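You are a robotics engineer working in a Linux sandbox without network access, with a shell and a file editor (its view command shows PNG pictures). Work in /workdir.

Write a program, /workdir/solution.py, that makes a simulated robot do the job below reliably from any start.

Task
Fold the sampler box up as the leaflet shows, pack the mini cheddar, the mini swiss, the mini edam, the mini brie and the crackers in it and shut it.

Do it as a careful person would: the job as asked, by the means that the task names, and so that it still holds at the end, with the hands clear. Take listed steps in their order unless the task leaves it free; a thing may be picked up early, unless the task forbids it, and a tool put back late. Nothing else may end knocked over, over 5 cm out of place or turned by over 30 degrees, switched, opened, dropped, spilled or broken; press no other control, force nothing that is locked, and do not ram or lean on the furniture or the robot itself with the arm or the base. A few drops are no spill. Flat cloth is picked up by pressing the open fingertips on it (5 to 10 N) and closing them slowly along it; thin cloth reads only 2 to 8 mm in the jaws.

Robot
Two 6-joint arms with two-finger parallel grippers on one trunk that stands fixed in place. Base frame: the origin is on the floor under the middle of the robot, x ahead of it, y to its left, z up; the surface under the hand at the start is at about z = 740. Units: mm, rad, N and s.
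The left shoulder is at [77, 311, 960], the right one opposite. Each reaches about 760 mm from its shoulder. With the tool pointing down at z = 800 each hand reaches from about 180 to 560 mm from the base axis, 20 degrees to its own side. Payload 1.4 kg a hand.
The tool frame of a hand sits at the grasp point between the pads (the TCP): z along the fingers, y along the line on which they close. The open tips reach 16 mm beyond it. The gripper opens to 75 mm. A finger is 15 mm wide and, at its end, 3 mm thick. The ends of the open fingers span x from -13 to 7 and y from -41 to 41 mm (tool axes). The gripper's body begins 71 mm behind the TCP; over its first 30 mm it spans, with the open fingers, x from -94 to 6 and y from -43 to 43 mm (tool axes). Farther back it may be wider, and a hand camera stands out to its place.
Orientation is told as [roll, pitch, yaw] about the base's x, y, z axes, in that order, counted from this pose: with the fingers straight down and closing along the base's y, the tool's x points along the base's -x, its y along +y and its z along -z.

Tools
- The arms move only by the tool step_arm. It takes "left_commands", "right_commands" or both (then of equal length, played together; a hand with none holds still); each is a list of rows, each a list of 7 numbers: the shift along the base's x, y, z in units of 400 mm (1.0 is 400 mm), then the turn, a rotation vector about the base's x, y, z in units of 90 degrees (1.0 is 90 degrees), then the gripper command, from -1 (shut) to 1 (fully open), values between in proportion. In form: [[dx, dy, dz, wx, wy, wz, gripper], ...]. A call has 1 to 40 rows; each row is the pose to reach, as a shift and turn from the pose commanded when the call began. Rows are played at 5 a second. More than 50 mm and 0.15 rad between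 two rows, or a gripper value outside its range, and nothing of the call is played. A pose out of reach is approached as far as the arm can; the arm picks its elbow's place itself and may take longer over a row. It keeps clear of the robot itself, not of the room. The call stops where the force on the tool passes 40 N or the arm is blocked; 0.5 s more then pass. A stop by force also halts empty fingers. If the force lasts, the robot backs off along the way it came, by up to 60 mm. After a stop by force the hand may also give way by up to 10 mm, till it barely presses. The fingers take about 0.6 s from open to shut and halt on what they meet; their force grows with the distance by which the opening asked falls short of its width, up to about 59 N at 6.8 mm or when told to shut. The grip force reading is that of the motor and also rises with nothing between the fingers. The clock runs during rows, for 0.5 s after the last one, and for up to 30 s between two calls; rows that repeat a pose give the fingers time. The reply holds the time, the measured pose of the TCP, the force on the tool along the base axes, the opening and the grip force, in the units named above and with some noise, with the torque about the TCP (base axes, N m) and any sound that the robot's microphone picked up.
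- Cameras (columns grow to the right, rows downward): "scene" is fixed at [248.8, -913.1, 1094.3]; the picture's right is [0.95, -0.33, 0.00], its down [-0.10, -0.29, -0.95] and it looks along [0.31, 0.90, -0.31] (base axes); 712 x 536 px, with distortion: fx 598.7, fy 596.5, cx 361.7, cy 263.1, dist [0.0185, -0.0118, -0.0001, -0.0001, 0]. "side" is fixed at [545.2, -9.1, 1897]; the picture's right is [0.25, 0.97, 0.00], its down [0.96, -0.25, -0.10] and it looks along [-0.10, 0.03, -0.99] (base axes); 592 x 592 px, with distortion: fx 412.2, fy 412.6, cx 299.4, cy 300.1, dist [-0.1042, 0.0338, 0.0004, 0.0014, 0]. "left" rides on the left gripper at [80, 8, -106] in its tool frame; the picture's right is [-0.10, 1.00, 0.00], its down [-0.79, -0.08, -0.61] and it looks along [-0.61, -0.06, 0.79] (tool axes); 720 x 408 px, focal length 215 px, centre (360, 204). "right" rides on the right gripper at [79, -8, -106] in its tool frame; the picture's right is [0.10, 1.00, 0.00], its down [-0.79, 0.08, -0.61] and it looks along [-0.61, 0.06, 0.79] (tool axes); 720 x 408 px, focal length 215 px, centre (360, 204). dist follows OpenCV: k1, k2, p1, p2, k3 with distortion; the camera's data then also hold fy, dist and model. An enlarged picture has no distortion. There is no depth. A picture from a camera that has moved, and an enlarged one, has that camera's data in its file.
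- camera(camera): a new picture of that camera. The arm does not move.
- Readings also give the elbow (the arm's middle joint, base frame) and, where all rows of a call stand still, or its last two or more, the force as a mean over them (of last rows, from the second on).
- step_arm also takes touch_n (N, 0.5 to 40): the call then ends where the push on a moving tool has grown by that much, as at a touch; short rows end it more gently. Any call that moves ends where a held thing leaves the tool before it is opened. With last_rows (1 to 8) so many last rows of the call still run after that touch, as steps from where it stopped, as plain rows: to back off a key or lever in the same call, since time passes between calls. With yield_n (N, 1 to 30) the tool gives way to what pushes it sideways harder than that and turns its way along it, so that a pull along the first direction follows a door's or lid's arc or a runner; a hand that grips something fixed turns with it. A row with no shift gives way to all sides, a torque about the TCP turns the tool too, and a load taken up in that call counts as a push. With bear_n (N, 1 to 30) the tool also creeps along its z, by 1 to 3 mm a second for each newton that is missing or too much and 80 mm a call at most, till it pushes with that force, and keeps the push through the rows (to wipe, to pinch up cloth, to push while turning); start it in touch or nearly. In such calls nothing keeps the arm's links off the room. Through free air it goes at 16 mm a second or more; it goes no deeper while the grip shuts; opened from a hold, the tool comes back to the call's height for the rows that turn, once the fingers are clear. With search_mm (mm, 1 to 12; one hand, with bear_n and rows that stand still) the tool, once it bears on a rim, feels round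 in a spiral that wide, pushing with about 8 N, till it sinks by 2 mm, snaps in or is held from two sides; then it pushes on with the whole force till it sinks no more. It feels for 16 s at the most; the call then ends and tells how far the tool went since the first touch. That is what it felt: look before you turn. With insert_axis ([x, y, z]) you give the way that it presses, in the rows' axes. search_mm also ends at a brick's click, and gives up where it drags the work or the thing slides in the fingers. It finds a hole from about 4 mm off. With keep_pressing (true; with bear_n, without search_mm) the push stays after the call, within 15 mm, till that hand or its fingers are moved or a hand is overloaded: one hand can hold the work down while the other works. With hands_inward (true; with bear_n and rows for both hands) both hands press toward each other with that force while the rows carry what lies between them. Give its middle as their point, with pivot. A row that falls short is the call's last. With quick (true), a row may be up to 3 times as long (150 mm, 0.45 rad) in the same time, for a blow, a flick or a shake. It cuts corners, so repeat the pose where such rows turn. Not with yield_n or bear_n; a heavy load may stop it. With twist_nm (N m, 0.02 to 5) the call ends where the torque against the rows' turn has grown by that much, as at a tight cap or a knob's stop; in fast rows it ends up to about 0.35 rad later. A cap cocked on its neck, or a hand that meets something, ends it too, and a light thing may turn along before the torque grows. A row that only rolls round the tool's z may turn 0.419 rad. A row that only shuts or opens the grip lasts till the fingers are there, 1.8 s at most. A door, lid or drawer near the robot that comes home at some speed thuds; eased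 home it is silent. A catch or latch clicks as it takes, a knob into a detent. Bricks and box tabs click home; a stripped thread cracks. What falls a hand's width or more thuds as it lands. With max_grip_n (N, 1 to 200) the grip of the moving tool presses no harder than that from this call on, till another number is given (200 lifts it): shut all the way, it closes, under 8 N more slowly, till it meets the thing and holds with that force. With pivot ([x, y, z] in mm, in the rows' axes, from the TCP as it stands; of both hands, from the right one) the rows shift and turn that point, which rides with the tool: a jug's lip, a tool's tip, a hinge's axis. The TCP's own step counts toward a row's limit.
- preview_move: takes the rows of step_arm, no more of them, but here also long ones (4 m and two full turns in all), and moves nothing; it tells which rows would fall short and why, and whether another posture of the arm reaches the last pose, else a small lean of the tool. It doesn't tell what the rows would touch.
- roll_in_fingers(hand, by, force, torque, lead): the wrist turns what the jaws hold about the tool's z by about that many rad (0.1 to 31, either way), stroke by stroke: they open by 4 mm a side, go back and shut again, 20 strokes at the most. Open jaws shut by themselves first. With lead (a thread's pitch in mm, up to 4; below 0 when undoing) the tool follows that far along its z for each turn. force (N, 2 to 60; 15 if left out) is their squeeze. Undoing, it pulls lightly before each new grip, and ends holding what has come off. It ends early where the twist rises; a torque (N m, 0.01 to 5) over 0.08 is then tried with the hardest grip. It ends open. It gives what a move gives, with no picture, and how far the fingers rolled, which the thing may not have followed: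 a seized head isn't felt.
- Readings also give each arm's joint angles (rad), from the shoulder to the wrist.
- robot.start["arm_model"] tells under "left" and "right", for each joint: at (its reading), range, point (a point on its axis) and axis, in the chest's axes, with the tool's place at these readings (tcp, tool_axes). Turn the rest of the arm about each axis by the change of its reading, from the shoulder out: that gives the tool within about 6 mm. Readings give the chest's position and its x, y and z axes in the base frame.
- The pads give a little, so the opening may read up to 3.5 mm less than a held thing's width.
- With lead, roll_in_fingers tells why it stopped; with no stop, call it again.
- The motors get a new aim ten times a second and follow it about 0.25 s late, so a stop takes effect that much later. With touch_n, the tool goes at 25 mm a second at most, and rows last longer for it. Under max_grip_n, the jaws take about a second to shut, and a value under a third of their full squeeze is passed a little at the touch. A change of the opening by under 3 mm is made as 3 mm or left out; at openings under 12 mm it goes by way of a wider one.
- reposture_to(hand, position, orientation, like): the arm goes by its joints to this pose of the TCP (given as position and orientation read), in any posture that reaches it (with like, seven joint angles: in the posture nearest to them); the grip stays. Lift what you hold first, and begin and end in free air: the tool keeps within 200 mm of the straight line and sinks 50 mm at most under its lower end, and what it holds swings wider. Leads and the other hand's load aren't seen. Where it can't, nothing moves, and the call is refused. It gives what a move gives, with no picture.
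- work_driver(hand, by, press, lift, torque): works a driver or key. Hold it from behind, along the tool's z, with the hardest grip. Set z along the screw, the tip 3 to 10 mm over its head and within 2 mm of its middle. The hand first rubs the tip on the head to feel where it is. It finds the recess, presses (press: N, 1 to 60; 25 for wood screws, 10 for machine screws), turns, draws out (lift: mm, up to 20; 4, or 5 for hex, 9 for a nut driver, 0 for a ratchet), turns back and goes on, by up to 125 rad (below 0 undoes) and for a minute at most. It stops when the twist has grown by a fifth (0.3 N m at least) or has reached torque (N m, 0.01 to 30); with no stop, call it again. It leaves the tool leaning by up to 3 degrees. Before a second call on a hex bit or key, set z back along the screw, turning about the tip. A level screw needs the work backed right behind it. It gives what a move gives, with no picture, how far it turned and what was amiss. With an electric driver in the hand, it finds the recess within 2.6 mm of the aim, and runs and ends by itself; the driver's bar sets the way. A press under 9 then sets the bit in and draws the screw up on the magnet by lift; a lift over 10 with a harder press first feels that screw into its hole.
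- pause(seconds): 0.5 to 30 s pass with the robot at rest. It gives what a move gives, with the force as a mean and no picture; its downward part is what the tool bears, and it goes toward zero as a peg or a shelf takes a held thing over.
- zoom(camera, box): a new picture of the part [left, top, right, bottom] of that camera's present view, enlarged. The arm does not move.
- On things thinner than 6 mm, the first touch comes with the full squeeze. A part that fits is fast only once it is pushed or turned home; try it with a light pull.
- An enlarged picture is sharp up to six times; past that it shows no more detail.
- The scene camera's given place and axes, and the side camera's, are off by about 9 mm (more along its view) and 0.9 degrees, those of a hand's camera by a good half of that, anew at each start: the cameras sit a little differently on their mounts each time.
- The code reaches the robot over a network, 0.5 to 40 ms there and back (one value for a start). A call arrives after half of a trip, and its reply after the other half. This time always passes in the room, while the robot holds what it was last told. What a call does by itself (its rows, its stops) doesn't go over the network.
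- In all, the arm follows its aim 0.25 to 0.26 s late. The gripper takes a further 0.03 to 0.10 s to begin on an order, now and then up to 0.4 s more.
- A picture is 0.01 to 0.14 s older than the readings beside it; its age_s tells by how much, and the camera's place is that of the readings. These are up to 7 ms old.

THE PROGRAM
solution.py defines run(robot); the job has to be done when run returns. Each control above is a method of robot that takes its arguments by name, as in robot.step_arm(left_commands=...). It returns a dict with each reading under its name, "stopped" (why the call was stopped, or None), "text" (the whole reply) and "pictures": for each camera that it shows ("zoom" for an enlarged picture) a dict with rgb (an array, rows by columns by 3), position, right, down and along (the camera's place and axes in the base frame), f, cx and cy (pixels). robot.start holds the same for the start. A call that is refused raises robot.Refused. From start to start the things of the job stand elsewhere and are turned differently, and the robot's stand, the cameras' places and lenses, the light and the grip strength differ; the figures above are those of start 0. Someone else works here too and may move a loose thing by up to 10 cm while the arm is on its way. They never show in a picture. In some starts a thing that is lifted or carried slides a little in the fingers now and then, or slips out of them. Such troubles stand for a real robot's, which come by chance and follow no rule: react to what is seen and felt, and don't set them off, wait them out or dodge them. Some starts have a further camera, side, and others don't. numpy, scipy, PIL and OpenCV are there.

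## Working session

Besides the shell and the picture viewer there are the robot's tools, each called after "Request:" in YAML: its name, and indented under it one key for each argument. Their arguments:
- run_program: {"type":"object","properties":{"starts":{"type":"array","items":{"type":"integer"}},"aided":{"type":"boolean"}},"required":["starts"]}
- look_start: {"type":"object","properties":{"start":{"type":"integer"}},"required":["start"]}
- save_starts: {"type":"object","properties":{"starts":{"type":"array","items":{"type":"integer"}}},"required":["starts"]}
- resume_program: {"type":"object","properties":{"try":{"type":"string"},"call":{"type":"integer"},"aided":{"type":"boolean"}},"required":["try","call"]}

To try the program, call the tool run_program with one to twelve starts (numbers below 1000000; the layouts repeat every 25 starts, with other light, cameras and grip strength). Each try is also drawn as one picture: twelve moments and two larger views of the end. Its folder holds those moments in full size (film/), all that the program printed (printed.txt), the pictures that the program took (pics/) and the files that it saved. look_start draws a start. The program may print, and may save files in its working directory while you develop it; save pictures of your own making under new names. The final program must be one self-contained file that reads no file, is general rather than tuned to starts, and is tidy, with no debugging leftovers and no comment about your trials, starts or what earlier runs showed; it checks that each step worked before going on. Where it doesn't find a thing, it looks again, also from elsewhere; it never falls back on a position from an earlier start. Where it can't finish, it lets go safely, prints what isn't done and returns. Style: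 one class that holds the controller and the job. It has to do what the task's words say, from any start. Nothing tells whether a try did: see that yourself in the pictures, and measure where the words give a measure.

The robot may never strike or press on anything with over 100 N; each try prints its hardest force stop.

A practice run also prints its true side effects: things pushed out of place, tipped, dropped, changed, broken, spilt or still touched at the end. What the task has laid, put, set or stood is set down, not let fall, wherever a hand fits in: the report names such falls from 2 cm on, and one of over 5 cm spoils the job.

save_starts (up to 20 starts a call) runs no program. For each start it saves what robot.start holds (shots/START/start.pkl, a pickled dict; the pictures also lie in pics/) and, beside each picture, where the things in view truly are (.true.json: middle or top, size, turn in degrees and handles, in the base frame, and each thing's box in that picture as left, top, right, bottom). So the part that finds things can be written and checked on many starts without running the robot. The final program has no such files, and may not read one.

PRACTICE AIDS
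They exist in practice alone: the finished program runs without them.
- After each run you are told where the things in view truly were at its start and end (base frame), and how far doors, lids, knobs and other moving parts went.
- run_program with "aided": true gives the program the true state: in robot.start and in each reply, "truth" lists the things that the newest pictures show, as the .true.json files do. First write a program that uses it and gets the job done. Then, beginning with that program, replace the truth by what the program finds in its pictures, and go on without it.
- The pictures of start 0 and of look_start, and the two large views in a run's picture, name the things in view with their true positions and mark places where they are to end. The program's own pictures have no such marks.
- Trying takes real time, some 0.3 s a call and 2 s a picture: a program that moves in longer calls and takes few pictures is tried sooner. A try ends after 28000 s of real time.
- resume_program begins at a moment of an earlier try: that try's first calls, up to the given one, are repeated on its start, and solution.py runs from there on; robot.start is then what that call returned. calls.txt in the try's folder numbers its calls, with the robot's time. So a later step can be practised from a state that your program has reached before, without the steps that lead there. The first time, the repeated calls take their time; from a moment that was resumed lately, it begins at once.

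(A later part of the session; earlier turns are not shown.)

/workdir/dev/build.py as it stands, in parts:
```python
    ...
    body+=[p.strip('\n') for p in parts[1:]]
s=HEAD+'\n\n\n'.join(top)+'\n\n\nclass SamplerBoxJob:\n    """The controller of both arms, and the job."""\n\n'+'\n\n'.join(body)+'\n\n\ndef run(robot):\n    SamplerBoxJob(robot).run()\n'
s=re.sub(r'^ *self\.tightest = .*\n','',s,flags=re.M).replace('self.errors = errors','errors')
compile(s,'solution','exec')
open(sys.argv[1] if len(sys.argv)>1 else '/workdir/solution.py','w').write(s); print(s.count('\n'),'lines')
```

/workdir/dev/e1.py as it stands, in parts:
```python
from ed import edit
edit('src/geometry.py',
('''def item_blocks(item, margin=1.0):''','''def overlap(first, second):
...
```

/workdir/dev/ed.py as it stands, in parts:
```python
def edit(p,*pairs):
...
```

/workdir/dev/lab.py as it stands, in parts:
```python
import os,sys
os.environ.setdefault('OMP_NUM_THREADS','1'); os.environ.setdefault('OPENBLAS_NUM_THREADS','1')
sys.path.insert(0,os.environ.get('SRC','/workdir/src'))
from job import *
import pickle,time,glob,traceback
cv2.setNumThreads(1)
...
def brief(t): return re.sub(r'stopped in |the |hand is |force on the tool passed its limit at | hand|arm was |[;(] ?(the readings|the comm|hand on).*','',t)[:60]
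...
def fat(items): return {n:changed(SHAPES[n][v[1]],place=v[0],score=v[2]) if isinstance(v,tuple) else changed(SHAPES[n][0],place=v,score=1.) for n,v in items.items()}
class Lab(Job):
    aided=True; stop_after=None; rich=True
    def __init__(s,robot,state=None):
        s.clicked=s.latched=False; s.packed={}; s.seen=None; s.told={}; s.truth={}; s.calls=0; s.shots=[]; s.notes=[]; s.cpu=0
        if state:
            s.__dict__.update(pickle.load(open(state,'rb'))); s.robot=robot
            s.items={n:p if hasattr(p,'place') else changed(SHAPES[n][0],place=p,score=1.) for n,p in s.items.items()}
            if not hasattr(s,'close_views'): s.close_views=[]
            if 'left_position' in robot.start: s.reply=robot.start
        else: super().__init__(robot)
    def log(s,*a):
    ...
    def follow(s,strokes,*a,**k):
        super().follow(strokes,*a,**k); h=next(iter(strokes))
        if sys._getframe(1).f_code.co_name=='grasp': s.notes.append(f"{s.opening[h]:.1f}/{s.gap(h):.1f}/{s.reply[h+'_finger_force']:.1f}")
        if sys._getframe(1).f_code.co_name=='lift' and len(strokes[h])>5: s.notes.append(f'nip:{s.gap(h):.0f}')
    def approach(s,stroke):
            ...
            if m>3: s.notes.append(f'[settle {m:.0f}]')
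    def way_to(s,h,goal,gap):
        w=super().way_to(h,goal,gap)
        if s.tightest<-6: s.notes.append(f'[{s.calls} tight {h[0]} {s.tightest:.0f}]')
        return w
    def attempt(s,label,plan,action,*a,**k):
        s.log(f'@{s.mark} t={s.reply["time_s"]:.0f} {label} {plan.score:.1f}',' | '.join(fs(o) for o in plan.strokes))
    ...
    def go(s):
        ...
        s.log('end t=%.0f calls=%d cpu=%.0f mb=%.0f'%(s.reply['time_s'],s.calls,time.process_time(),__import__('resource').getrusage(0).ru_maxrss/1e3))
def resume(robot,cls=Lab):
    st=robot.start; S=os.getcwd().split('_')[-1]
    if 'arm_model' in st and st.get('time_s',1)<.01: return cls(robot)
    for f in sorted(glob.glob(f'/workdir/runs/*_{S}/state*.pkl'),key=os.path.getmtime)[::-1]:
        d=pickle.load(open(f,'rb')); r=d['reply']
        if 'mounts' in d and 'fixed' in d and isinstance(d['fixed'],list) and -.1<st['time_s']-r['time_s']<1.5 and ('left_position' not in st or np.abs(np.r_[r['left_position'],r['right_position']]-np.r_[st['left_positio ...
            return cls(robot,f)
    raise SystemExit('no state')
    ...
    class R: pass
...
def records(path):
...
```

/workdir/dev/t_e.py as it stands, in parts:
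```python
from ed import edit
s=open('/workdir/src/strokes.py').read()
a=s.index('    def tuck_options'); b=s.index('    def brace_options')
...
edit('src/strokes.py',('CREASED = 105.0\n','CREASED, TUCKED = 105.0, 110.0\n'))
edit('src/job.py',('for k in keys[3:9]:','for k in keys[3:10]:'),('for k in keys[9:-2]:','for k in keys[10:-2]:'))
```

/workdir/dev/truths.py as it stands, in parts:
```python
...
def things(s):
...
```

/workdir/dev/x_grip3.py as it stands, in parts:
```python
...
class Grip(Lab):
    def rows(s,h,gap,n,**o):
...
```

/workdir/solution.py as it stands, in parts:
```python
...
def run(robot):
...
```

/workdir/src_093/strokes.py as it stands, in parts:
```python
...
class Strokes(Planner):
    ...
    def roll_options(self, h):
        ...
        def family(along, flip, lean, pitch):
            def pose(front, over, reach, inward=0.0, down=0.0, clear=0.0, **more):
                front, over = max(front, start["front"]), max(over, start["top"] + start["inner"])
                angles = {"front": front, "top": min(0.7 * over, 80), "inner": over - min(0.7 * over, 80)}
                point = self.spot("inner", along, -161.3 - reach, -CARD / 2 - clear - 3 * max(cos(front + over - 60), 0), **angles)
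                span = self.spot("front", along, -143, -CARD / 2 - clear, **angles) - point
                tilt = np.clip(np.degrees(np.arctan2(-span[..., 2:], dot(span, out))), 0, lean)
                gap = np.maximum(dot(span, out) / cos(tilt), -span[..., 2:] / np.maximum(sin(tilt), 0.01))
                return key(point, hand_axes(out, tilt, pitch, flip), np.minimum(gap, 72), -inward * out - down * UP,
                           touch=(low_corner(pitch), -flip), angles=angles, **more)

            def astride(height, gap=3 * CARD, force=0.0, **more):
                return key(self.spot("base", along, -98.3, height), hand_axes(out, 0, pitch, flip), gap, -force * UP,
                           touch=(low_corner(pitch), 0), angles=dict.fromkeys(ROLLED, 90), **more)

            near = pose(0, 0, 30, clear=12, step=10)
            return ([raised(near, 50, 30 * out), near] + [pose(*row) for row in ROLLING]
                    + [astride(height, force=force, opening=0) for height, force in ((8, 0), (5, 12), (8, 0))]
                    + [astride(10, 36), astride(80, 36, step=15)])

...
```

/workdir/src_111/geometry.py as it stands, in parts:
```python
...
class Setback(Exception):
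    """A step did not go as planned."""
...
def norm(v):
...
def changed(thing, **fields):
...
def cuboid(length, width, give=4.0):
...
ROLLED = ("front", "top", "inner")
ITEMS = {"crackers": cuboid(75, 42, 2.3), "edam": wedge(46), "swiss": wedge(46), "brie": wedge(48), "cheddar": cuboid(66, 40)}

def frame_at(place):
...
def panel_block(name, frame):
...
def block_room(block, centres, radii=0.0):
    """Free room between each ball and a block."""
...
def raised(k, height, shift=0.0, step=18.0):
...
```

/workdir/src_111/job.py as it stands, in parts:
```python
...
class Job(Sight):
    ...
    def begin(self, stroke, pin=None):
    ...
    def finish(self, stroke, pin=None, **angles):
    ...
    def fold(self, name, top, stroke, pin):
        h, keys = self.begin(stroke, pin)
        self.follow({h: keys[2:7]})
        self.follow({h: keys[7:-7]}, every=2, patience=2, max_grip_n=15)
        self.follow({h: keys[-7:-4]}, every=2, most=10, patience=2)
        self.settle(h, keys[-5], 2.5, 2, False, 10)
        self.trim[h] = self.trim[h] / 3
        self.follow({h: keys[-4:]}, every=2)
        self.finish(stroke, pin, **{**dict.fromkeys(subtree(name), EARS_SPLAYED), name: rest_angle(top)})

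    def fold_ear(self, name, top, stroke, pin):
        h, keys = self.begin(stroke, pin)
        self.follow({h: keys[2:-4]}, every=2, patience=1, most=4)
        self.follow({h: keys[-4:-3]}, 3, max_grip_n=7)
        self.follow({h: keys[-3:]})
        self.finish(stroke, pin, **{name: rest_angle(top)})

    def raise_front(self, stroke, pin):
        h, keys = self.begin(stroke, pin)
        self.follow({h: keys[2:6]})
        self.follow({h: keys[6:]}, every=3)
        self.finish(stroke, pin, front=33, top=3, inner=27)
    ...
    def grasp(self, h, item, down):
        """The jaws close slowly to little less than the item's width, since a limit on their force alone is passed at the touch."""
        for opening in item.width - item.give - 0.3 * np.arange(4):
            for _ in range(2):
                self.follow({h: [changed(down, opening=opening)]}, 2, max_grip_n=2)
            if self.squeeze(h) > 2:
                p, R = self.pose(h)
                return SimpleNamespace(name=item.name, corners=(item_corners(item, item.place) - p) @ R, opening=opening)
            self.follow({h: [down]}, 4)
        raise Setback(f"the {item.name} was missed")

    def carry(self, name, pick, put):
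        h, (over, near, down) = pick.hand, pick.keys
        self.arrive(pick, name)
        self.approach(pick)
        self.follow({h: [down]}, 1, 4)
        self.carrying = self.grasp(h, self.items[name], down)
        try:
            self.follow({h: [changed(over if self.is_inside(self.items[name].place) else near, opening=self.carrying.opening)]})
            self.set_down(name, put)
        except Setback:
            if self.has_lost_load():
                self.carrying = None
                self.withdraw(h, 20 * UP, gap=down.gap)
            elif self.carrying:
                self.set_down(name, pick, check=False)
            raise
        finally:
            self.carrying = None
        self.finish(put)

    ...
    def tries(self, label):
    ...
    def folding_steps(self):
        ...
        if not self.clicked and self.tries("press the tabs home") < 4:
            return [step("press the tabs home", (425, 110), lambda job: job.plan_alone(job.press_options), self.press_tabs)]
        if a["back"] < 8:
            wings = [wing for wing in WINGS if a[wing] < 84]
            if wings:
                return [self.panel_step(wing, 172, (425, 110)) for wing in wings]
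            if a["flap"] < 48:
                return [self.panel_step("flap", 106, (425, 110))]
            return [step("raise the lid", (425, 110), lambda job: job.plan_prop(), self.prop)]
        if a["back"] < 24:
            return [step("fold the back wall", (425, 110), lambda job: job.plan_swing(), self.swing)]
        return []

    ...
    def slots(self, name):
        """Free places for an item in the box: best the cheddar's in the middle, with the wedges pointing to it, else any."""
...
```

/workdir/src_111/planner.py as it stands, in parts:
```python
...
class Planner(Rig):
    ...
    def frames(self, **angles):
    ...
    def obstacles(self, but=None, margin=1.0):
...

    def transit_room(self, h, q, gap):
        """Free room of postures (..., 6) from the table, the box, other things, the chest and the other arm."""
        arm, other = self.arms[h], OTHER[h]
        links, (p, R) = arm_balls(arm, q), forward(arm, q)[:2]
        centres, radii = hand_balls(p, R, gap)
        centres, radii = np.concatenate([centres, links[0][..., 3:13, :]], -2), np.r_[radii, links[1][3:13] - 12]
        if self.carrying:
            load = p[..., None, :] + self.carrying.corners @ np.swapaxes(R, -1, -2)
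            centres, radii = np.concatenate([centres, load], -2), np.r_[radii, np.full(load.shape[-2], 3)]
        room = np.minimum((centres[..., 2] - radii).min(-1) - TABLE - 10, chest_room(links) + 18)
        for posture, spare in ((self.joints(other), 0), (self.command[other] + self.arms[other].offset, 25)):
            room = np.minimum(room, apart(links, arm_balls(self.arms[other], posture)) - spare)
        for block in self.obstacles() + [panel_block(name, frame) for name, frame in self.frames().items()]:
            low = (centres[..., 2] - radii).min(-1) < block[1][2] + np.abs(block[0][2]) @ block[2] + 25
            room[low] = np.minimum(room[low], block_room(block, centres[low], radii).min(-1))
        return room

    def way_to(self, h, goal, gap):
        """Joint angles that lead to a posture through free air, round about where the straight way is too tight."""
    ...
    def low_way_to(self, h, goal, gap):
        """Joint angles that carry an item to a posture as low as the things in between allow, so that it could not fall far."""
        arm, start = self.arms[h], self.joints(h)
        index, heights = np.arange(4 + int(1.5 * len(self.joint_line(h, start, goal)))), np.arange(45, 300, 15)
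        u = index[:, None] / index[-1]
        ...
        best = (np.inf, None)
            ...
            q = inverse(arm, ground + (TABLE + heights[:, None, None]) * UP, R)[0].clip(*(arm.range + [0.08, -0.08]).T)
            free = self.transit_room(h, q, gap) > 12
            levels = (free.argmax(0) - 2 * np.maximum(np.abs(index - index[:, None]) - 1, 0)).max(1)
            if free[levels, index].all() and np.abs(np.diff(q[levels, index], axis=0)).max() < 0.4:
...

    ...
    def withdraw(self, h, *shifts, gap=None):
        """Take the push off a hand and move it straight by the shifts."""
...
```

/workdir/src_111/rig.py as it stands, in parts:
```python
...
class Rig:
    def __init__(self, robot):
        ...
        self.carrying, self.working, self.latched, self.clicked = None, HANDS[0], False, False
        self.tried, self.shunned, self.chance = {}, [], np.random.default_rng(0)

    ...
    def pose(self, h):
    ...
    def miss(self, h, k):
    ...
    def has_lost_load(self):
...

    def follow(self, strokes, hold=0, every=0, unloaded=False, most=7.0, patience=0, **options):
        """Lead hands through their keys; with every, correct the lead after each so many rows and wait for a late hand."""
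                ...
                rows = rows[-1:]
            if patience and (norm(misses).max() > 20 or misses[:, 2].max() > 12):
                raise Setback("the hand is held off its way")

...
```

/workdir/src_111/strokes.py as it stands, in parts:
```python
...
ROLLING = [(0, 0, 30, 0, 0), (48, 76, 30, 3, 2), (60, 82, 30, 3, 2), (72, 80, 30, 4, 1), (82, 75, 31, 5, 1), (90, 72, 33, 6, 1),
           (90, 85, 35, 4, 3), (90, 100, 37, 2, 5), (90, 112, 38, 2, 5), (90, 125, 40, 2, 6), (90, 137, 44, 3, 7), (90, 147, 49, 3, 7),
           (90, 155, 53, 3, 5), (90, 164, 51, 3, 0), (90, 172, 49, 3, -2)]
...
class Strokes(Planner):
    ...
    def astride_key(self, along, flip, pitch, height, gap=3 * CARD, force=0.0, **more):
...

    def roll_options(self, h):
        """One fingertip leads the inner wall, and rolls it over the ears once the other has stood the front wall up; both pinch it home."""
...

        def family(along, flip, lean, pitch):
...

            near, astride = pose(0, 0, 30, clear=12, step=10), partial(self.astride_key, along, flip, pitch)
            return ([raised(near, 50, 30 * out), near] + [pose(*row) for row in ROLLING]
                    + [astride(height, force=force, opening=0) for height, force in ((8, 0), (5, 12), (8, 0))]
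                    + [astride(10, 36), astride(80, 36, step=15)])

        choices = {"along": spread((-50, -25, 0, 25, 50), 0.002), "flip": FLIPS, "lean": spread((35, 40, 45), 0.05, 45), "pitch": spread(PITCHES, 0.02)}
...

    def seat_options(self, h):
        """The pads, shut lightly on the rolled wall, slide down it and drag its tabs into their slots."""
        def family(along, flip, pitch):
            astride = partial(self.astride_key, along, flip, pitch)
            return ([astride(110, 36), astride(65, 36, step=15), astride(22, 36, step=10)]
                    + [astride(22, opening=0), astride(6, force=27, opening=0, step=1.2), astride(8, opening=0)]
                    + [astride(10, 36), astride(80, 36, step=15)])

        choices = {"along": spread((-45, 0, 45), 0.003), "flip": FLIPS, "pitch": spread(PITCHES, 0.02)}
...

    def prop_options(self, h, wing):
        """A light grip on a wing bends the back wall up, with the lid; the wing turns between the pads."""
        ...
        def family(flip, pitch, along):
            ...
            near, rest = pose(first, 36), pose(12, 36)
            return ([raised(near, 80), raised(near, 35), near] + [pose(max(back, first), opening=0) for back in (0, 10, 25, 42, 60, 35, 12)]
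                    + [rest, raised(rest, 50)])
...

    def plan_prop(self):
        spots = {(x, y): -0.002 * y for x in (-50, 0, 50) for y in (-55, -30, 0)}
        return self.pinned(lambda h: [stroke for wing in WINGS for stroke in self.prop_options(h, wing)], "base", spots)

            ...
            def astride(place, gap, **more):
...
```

```bash
cd /workdir/dev; cat > t_r4.py <<'EOF'
import sys; sys.path.insert(0,'/workdir/dev')
from lab import *
out=[]
for d in sorted(glob.glob('/workdir/runs/1[01][15]_start*')):
    L=open(d+'/log.txt').read().split('\n'); M=records(d+'/moves.pkl')
    marks=[(i,int(l[1:].split()[0]),l) for i,l in enumerate(L) if l.startswith('@')]
    for j,(i,n,l) in enumerate(marks[:-1]):
        if 'roll the front' in l and 'make way' not in l and '|' in l:
            h='left' if l.split()[7][0]=='l' else 'right'; rows=[]
            for m in M:
                if n<=m['n']<marks[j+1][1] and -7.1<m[h]['push'][2]<-4.9 and m[h]['gap']>34:
                    A,o=frame_at(m['place']); x=m[h]; p,R=x['pose']; t=sorted([(p+R@[0,s*x['gap']/2,15]-o)@A for s in (1,-1)],key=lambda t:t[1])
                    rows.append('%.1f:%.0f/%.0f'%(-x['push'][2],t[1][2],(x['F']@A)[2]))
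            out.append(('JAM' if 'SETBACK' in L[i+1] else 'ok ',d[-3:],l.split()[8].split(',')[-1],' '.join(rows[:7])))
for o in sorted(out): print(*o)
EOF
python t_r4.py
```

```text
JAM 261 pit=0 5.0:51/7 5.0:47/8 5.0:47/11 6.0:45/16
JAM 263 pit=0 5.0:53/10 5.0:53/16 5.0:52/18 6.0:50/25
JAM 265 pit=0 5.0:41/3 5.0:45/1 5.5:38/3 6.5:30/4 7.0:26/8 7.0:21/7
JAM 265 pit=15 5.0:53/19 5.0:54/20 5.5:53/25
JAM 301 pit=-15 5.0:52/18 5.0:52/19 6.0:51/24
JAM 301 pit=-15 5.0:53/17 5.0:53/19 5.5:53/25
JAM 301 pit=0 5.0:49/18 5.0:50/17 6.0:48/24
JAM 301 pit=0 5.0:57/11 5.0:57/13 5.0:53/15 5.0:50/18 6.0:3/4 6.0:15/-1
JAM 301 pit=30 5.0:42/2 5.0:46/-0 5.5:38/2 5.5:39/0 6.5:32/4 7.0:22/3
JAM 304 pit=0 5.0:61/22
JAM 322 pit=0 5.0:47/7 5.5:44/11 5.5:45/12 6.5:40/18 6.5:4/3
JAM t13 pit=0 5.0:49/15 5.0:50/18 5.5:49/25 5.5:50/27 6.5:48/32
JAM t13 pit=0 5.0:54/7 5.0:55/8 5.0:45/7 6.0:27/8 6.0:29/4 7.0:25/2 7.0:25/2
JAM t14 pit=0 5.0:60/18
JAM t15 pit=0 5.0:59/11 5.0:59/16 5.0:58/20
JAM t23 pit=0 5.0:50/6 5.0:48/9 5.0:47/13 6.0:45/19
ok  253 pit=0 5.0:48/3 5.0:41/3 6.0:37/6 7.0:26/6 7.0:15/-1 7.0:14/0 7.0:12/7
ok  261 pit=0 5.0:48/3 5.0:42/3 6.0:33/4 7.0:25/7 7.0:19/1 7.0:18/0 7.0:15/7
ok  262 pit=0 5.0:55/7 5.0:56/9 5.0:40/4 6.0:26/5 6.0:27/-0 7.0:24/0 7.0:25/1
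ok  263 pit=0 5.0:48/4 5.0:45/7 6.0:42/13 6.0:39/14 7.0:10/6 7.0:13/-2 7.0:9/-0
ok  265 pit=0 5.0:40/2 5.0:42/1 5.5:36/2 6.5:28/3 7.0:16/2
ok  266 pit=0 5.0:52/5 5.0:44/6 6.0:32/6 7.0:21/5 7.0:22/0
ok  267 pit=0 5.0:44/3 5.5:36/3 6.5:30/5 7.0:24/8 7.0:22/8
ok  268 pit=0 5.0:42/2 5.5:37/4 6.5:29/5 7.0:23/2 7.0:22/-0 7.0:19/6
ok  270 pit=0 5.0:49/5 5.5:34/5 6.5:27/5 7.0:22/6
ok  273 pit=0 5.0:43/2 5.5:36/3 6.5:27/3 7.0:23/6
ok  300 pit=0 5.0:42/3 5.5:34/5 6.5:29/6 7.0:22/7 5.0:8/1
ok  301 pit=0 5.0:41/1 5.0:45/0 5.5:30/2 5.5:35/-0 6.5:27/2 6.5:29/2 7.0:27/4
ok  301 pit=0 5.0:48/2 5.5:40/3 6.5:32/5 6.5:32/6 7.0:24/6 7.0:22/6
ok  301 pit=15 5.0:34/2 5.0:40/-0 5.5:37/3 6.5:31/2 7.0:22/4 7.0:24/2
ok  301 pit=15 5.0:38/0 5.0:43/-3 6.0:38/2 6.0:39/2 7.0:29/5 7.0:28/4 7.0:19/5
ok  301 pit=30 5.0:43/2 5.0:47/0 5.5:37/3 5.5:39/1 6.5:34/4 7.0:23/4
ok  302 pit=0 5.0:42/3 5.5:36/4 6.5:30/5 7.0:23/6
ok  304 pit=15 5.0:60/15 5.0:58/18 5.0:27/4 5.0:31/-3 6.0:31/2 7.0:28/5 7.0:18/4
ok  307 pit=0 5.0:44/3 5.5:35/4 6.5:29/5 7.0:21/2 7.0:20/0 7.0:18/5
ok  314 pit=0 5.0:43/3 5.5:36/4 6.5:26/4 7.0:22/4
ok  319 pit=0 5.0:49/3 5.0:38/3 6.0:33/4 7.0:27/6 7.0:17/2 7.0:17/-0 7.0:16/6
ok  321 pit=0 5.0:43/3 5.5:37/4 6.5:28/6 7.0:20/6
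ok  322 pit=15 5.0:49/3 5.0:43/3 6.0:35/3 7.0:27/5 7.0:17/5
ok  324 pit=0 5.0:48/3 5.0:41/3 6.0:31/4 7.0:28/6 7.0:16/6
ok  rt3 pit=0 5.0:52/9 5.0:51/9 5.5:26/5 5.5:29/-2 6.5:27/3 7.0:24/3 7.0:23/0
ok  t13 pit=15 5.0:42/3 5.0:46/-1 5.5:37/2 6.5:30/4 7.0:23/3 7.0:22/1
ok  t14 pit=0 5.0:52/6 5.0:46/3 6.0:26/4 6.0:28/-1 7.0:23/5 7.0:19/5 7.0:16/4
ok  t15 pit=0 5.0:54/6 5.0:55/8 5.0:42/7 6.0:27/5 6.0:29/-0 7.0:25/4 7.0:27/5
ok  t18 pit=0 5.0:43/3 5.5:37/4 6.5:29/5 7.0:17/6
ok  t19 pit=0 5.0:44/4 5.5:34/5 6.5:28/7 7.0:23/2 7.0:22/2 7.0:17/5
ok  t20 pit=0 5.0:45/2 5.5:38/4 6.5:29/5 7.0:21/6
ok  t21 pit=0 5.0:50/7 5.5:31/3 5.5:34/1 6.5:28/4 7.0:22/6
ok  t23 pit=15 5.0:52/4 5.0:54/4 5.0:41/2 6.0:31/5 7.0:28/6 7.0:17/6
ok  t24 pit=0 5.0:44/4 5.0:47/-0 5.0:41/2 6.0:38/5 6.0:36/5 7.0:24/6 7.0:17/7
```

```bash
cd /workdir
cd dev; python - <<'EOF'
from ed import edit
import os; os.chdir('/workdir')
edit('src/geometry.py',('cuboid(75, 42, 2.3)','cuboid(75, 42, 1.2)'))
edit('src/job.py',
('''        for opening in item.width - item.give - 0.3 * np.arange(4):
            for _ in range(2):
''','''        for opening in item.width - item.give - 0.3 * np.arange(5):
            if item.give < 4:
                # Under a limit the jaws go in steps of 4 mm, and a brittle item bears only part of one.
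                self.follow({h: [changed(down, opening=opening + 4)]}, 2, max_grip_n=200)
            for _ in range(2):
'''),
('''        h, keys = self.begin(stroke, pin)
        self.follow({h: keys[2:-5]}, every=2, most=5, patience=1, max_grip_n=55)
        self.trim[h] = np.zeros(6)
        self.follow({h: keys[-5:-4]}, 3)
        self.follow({h: keys[-5:-4]}, 3, max_grip_n=15)
        self.follow({h: keys[-4:-3]}, 2)
        self.follow({h: keys[-3:-2]}, 1)
        self.follow({h: keys[-2:]})
        self.finish(stroke, pin, front=90, top=78, inner=102)

    def seat_tabs(self, stroke):
        h, keys = self.begin(stroke)
        self.follow({h: keys[2:3]}, 1, 4)
        self.follow({h: keys[3:4]}, 5, max_grip_n=11)
        self.follow({h: keys[4:5]}, 3)
        self.follow({h: keys[5:6]}, 1)
        self.follow({h: keys[6:7]}, 2)
        self.follow({h: keys[7:]})
        self.finish(stroke)
''','''        """Sides that lean outward lift their ears into the inner wall's way; it presses them upright and goes back for the ears to swing home."""
        h, keys = self.begin(stroke, pin)
        lead = partial(self.follow, every=2, most=5, patience=1, max_grip_n=55)
        lead({h: keys[2:4]})
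        for _ in range(4):
            lead({h: keys[4:9]})
            for k in keys[9:12]:
                lead({h: [k]}, wary=False)
                held_up = self.miss(h, k)[2] > 10
                if held_up:
                    break
            if not held_up:
                lead({h: keys[12:-8]}, wary=False)
                self.seat(h, keys[-8:])
                return self.finish(stroke, pin, front=90, top=78, inner=102)
            self.trim[h] = np.zeros(6)
            lead({h: keys[8:4:-1]}, patience=0)
        raise Setback("the inner wall rests on an ear")

    def seat(self, h, keys):
        self.trim[h] = np.zeros(6)
        self.follow({h: keys[:1]}, 3, max_grip_n=55)
        self.follow({h: keys[:1]}, 3, max_grip_n=11)
        for k in keys[1:-3]:
            if not self.clicked:
                self.follow({h: [k]}, 2)
        self.follow({h: keys[-3:-2]}, 1)
        self.follow({h: keys[-2:-1]}, 2)
        self.follow({h: keys[-1:]})

    def seat_tabs(self, stroke):
        h, keys = self.begin(stroke)
        self.follow({h: keys[2:3]}, 1, 4)
        self.seat(h, keys[3:])
        self.finish(stroke)
'''),
('''lambda job: job.plan_prop(), self.prop)]''','''lambda job: job.plan_prop(60 + 12 * (job.tries("raise the lid") % 3)), self.prop)]'''),
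('''        except Setback:
            if self.has_lost_load():
''','''        except Setback as reason:
            self.berth = min(self.berth + 10 * ("force" in str(reason)), 45)
            if self.has_lost_load():
'''))
edit('src/strokes.py',
('''    def roll_options(self, h):''','''    def seating_keys(self, *choice):
        """The pads pinch the rolled wall shut; holding it lightly, they then slide down it and drag its tabs into their slots."""
        pinches = [self.astride_key(*choice, 12, force=force, opening=0) for force in (0, 12, 17, 22, 27, 0)]
        return pinches + [self.astride_key(*choice, 12, 36), self.astride_key(*choice, 80, 36, step=15)]

    def roll_options(self, h):'''),
('''            near, astride = pose(0, 0, 30, clear=12, step=10), partial(self.astride_key, along, flip, pitch)
            return ([raised(near, 50, 30 * out), near] + [pose(*row) for row in ROLLING]
                    + [astride(height, force=force, opening=0) for height, force in ((8, 0), (5, 12), (8, 0))]
                    + [astride(10, 36), astride(80, 36, step=15)])
''','''            near = pose(0, 0, 30, clear=12, step=10)
            return [raised(near, 50, 30 * out), near] + [pose(*row) for row in ROLLING] + self.seating_keys(along, flip, pitch)
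'''),
('''        """The pads, shut lightly on the rolled wall, slide down it and drag its tabs into their slots."""
''',''),
('''            return ([astride(110, 36), astride(65, 36, step=15), astride(22, 36, step=10)]
                    + [astride(22, opening=0), astride(6, force=27, opening=0, step=1.2), astride(8, opening=0)]
                    + [astride(10, 36), astride(80, 36, step=15)])
''','''            return [astride(110, 36), astride(65, 36, step=15), astride(12, 36, step=10)] + self.seating_keys(along, flip, pitch)
'''),
('def prop_options(self, h, wing):','def prop_options(self, h, wing, top):'),
('for back in (0, 10, 25, 42, 60, 35, 12)]','for back in (0, 10, 25, 42, top, 35, 12)]'),
('def plan_prop(self):','def plan_prop(self, top):'),
('self.prop_options(h, wing)]','self.prop_options(h, wing, top)]'))
edit('src/rig.py',
('most=7.0, patience=0, **options):','most=7.0, patience=0, wary=True, **options):'),
('if patience and (norm(misses)','if patience and wary and (norm(misses)'),
('''        self.tried, self.shunned, self.chance = {}, [], np.random.default_rng(0)''','''        self.tried, self.shunned, self.chance, self.berth = {}, [], np.random.default_rng(0), 15.0'''))
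edit('src/planner.py',
('''    def transit_room(self, h, q, gap):
        """Free room of postures (..., 6) from the table, the box, other things, the chest and the other arm."""''',
'''    def transit_room(self, h, q, gap, berth=0.0):
        """Free room of postures (..., 6) from the table, the chest, the other arm and, beyond a berth, the box and other things."""'''),
('''        for block in self.obstacles() + [panel_block(name, frame) for name, frame in self.frames().items()]:
            low = (centres[..., 2] - radii).min(-1) < block[1][2] + np.abs(block[0][2]) @ block[2] + 25
            room[low] = np.minimum(room[low], block_room(block, centres[low], radii).min(-1))
''','''        berth = np.broadcast_to(berth, room.shape)
        for block in self.obstacles() + [panel_block(name, frame) for name, frame in self.frames().items()]:
            low = (centres[..., 2] - radii).min(-1) < block[1][2] + np.abs(block[0][2]) @ block[2] + 25 + berth
            room[low] = np.minimum(room[low], block_room(block, centres[low], radii).min(-1) - berth[low])
'''),
('''            free = self.transit_room(h, q, gap) > 12
''','''            from_ends = np.minimum(norm(ground - ground[0]), norm(ground - ground[-1]))
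            free = self.transit_room(h, q, gap, np.minimum(self.berth, from_ends / 4)) > 12
'''))
EOF
grep -n "tightest" ../src/*.py; cat t_c.py; grep -n "def grasp_options" -A24 ../src/strokes.py; grep "STOP" ../runs/111_start300/log.txt | cut -c1-150 | head; grep -h "stopped" ../runs/111_start300/calls.txt | head -3
```

```text
../src/planner.py:137:        self.tightest = best[0]
from lab import *
d='/workdir/runs/111_start300'; c=offline(d+'/state2261.pkl'); c.place=[r for r in records(d+'/obs.pkl') if r['kind']=='observe' and r['shots'][0]['n']>2261][0]['place']
name='swiss'; plan=c.afresh('pack the swiss').plan_move(name,c.slots(name)); pick,put=plan.strokes; h=pick.hand
print(fs(pick),fs(put),fp(c.place),fa(c.angles))
M={m['n']:m for m in records(d+'/moves.pkl')}
q0=pick.q[1]; c.joints=lambda hh,j=c.joints: q0 if hh==h else j(hh)
p,R=forward(c.arms[h],pick.q[2])[:2]; c.carrying=SimpleNamespace(name=name,corners=(item_corners(c.items[name],c.items[name].place)-p)@R,opening=42)
W=c.low_way_to(h,put.q[0],46); P,Rs=forward(c.arms[h],W)[:2]; room=c.transit_room(h,W,46)
for q,p,r in zip(W,P,room): print(p.round(),np.degrees(q).round(),'%.0f'%r)
for n in ('flap','wing+','wing-','lid'):
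    R,m,half=panel_block(n,c.frames()[n]); print(n,m.round(),(np.abs(R)@half).round())
print(np.degrees(c.arms[h].offset))
print()
for q in W[10:]:
    links=arm_balls(c.arms[h],q); p,R=forward(c.arms[h],q)[:2]; C,r=hand_balls(p,R,46); load=p+c.carrying.corners@R.T; out=[]
    for tag,(cc,rr) in dict(hand=(C,r),link=(links[0][3:13],links[1][3:13]-12),load=(load,np.full(len(load),3))).items():
        d,n,i=min((block_room(panel_block(n,f),cc,rr).min(),n,block_room(panel_block(n,f),cc,rr).argmin()) for n,f in c.frames().items()); out.append(f'{tag}{i} {n} {d:.0f}')
    print(p.round(),*out,sep=' | ')
389:    def grasp_options(self, h, name, places, grips=None, keep=40):
390-        """The open hand comes down on an item at one of the places; in the box it has less room to spare."""
391-        item, inside = self.items[name], any(map(self.is_inside, places))
392-        floor, height, spare, margin = (CARD, 75, 8, -3) if inside else (0, 60, 24, 1)
393-        if grips is None:
394-            grips = {grip: 0.015 * abs(grip[1]) for grip in product(FLIPS, (-30, -15, 0, 12, 23, 33, 41, 48), item.skews)}
395-
396-        def family(place, grip):
397-            (axes, origin), (flip, pitch, skew) = frame_at(place), grip.T[..., None]
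398-            R, corner = hand_axes(axes[..., 1], 0, pitch, flip, skew), low_corner(pitch)
399-            point = origin + apply(axes, vec(item.grip, -0.1 * skew, floor + 5)) + R[..., 0] * (corner + 2) + R[..., 2] * LEVEL * 7 / cos(pitch)
400-            down = key(point, R, item.width + spare, step=10, touch=(corner, 0))
401-            return [raised(down, height), raised(down, item.height + 6, step=14), down]
402-
403-        return self.options(h, family, {"place": places, "grip": grips}, ("base",), blocks=self.obstacles(name, margin), keep=keep)
404-
405-    def graspable(self, h, name, places, grips=None):
406-        return {tuple(o.pick["place"]) for o in self.grasp_options(h, name, places, grips, keep=1000) if o.margin > 1}
407-
408-    def plan_move(self, name, places):
409-        """The best grasp and set-down, by either hand, that bring an item to one of the places ({place: cost})."""
410-        plans = []
411-        for h in HANDS:
412-            picks = {tuple(o.pick["grip"]): o for o in self.grasp_options(h, name, {tuple(self.items[name].place): 0})}
413-            for put in self.grasp_options(h, name, places, {grip: o.cost - merit(min(o.margin, 1)) for grip, o in picks.items()}):
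   -> s-=21 [347 STOP row 5 (right): blocked ] nip:50 nip:48
   -> (421,91,178) off [ 0.3 -8.2 -0.2] front=90 inner=100 s+=90 top=80 [1513 STOP row 2 (left): held thing left tool] [1515 STOP row 5 (right): block
   -> w-=18 [1572 STOP row 5 (right): blocked ] nip:48 [1580 STOP row 5 (right): blocked ] nip:0 nip:41
   SETBACK 2509 row 35 (right): blocked pack/carry/set_down/travel/play [fix r [-1  4  0]] 42.0/54.4/0.1 42.0/46.4/4.6 [2491 STOP row 35 (right): bloc
```

```bash
cd /workdir/dev; python - <<'EOF'
from ed import edit
import os; os.chdir('/workdir')
edit('src/job.py',
('''        except Setback as reason:
            self.berth = min(self.berth + 10 * ("force" in str(reason)), 45)
            if self.has_lost_load():
                self.carrying = None
                self.withdraw(h, 20 * UP, gap=down.gap)
            elif self.carrying:
''','''        except Setback:
            if self.has_lost_load():
                self.carrying = None
                self.withdraw(h, 20 * UP, gap=down.gap)
            elif self.carrying:
                self.berth = min(self.berth + 10, 45)
'''))
edit('src/planner.py',('        self.tightest = best[0]\n',''))
edit('dev/lab.py',('''    def way_to(s,h,goal,gap):
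        w=super().way_to(h,goal,gap)
        if s.tightest<-6: s.notes.append(f'[{s.calls} tight {h[0]} {s.tightest:.0f}]')
        return w
''',''),("            if not hasattr(s,'close_views'): s.close_views=[]\n","            if not hasattr(s,'close_views'): s.close_views=[]\n            if not hasattr(s,'berth'): s.berth=15.\n"),
("        if sys._getframe(1).f_code.co_name=='lift'","        if sys._getframe(1).f_code.co_name=='roll' and len(strokes[h])==4 and k.get('patience')==0: s.notes.append('REPASS')\n        if sys._getframe(1).f_code.co_name=='lift'"))
EOF
python t_c.py | tail -32; time python dry.py 2 | tail -30
```

```text
[515. -72. 845.] [ 30.  52.  62.  48. 107.  31.] 36
[498. -60. 845.] [ 32.  48.  69.  45. 109.  36.] 43
[481. -49. 845.] [ 35.  45.  75.  41. 112.  41.] 46
[463. -39. 845.] [ 37.  41.  81.  38. 114.  46.] 52
[445. -30. 845.] [ 40.  38.  87.  35. 116.  50.] 62
[445. -30. 834.] [ 40.  39.  88.  33. 116.  50.] 27
flap [ 381. -303.  879.] [87.  5. 22.]
wing+ [ 289. -203.  833.] [ 5. 90. 62.]
wing- [ 472. -207.  832.] [ 6. 90. 62.]
lid [ 383. -215.  813.] [94. 88. 46.]
[ 0.1 -0.1 -0.8 -5.1 -1.4 -0.7]

[ 576. -330.  830.] | hand63 flap 63 | link0 flap 114 | load11 lid 85
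[ 573. -311.  856.] | hand63 flap 52 | link0 flap 120 | load10 lid 65
[ 570. -293.  868.] | hand63 flap 45 | link0 flap 125 | load10 lid 52
[ 570. -275.  866.] | hand63 flap 36 | link0 flap 125 | load10 lid 46
[ 571. -256.  865.] | hand63 flap 36 | link0 flap 126 | load10 wing- 45
[ 570. -237.  865.] | hand63 wing- 42 | link0 flap 127 | load10 wing- 44
[ 573. -217.  852.] | hand63 wing- 38 | link0 flap 124 | load10 wing- 45
[ 571. -197.  853.] | hand63 wing- 50 | link0 flap 127 | load10 wing- 43
[ 573. -177.  840.] | hand63 wing- 50 | link0 wing+ 124 | load10 wing- 43
[ 573. -156.  828.] | hand63 wing- 49 | link0 wing+ 121 | load10 wing- 42
[ 572. -134.  815.] | hand63 wing- 49 | link0 wing+ 119 | load10 wing- 40
[ 560. -117.  845.] | hand1 side- 80 | link0 wing+ 140 | load10 wing- 36
[ 546. -101.  845.] | hand1 side- 68 | link0 wing+ 160 | load0 wing- 29
[531. -86. 845.] | hand1 side- 57 | link0 wing+ 177 | load0 wing- 28
[515. -72. 845.] | hand1 side- 45 | link0 wing+ 193 | load0 wing- 36
[498. -60. 845.] | hand1 side- 36 | link2 side- 195 | load8 side- 34
[481. -49. 845.] | hand1 side- 33 | link2 side- 194 | load8 side- 29
[463. -39. 845.] | hand1 side- 35 | link2 side- 196 | load6 side- 30
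[445. -30. 845.] | hand27 back ear- 43 | link2 side- 200 | load4 side- 36
[445. -30. 834.] | hand0 side- 35 | link2 side- 190 | load4 side- 27
2 55s 36 l f [move crackers 5.0] → l f → f f → f f [move swiss 3.2] → l → r c r p l f l f l f r f → p p p [move brie 1.3] p p [shut lid 0.8]
real	0m55.646s
user	0m53.600s
sys	0m2.159s
```

```bash
cd /workdir; cat > dev/mklab.py <<'EOF'
"""solution.py = built program + Lab logging, in one file"""
import subprocess,re
subprocess.run(['python','/workdir/dev/build.py','/workdir/solution.py'],check=True)
src=open('/workdir/solution.py').read(); lab=open('/workdir/dev/lab.py').read()
lab=lab[lab.index('import pickle'):lab.index('def resume(')].replace('class Lab(Job)','class Lab(SamplerBoxJob)')
open('/workdir/solution.py','w').write(src[:src.rindex('def run(robot)')]+'import os,sys\n'+lab+'def run(robot):\n    Lab(robot).go()\n')
EOF
python dev/mklab.py; head -30 solution.py; cd /tmp && python -c "
import importlib.util
s=importlib.util.spec_from_file_location('s','/workdir/solution.py'); m=importlib.util.module_from_spec(s); s.loader.exec_module(m); print('ok')"; cp -r /workdir/src /workdir/src_118; df -h /workdir | tail -1
```

```text
2529 lines
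"""Fold the sampler box, pack the goods in it and shut it.

The program looks before each step: it fits a model of the creased card to the pictures, picks the next step that the
leaflet allows, plans it as strokes of the fingertips, plays them, and looks again to see what came of it.
Lengths are in mm, forces in N, crease angles in degrees and all other angles in rad unless named otherwise.
"""
import re
from contextlib import suppress
from copy import copy
from functools import partial
from itertools import combinations, islice, product
from types import SimpleNamespace

import cv2
import numpy as np
from scipy.optimize import least_squares
from scipy.spatial import ConvexHull
from scipy.spatial.transform import Rotation

HANDS = ("left", "right")
OTHER = {"left": "right", "right": "left"}
TABLE = 740.0
AHEAD, ACROSS, UP = np.eye(3)
LEVEL = np.array([1.0, 1.0, 0.0])
rad = np.radians


class Setback(Exception):
    """A step did not go as planned."""

ok
/dev/vda        252G   33G   49G  40% /
```

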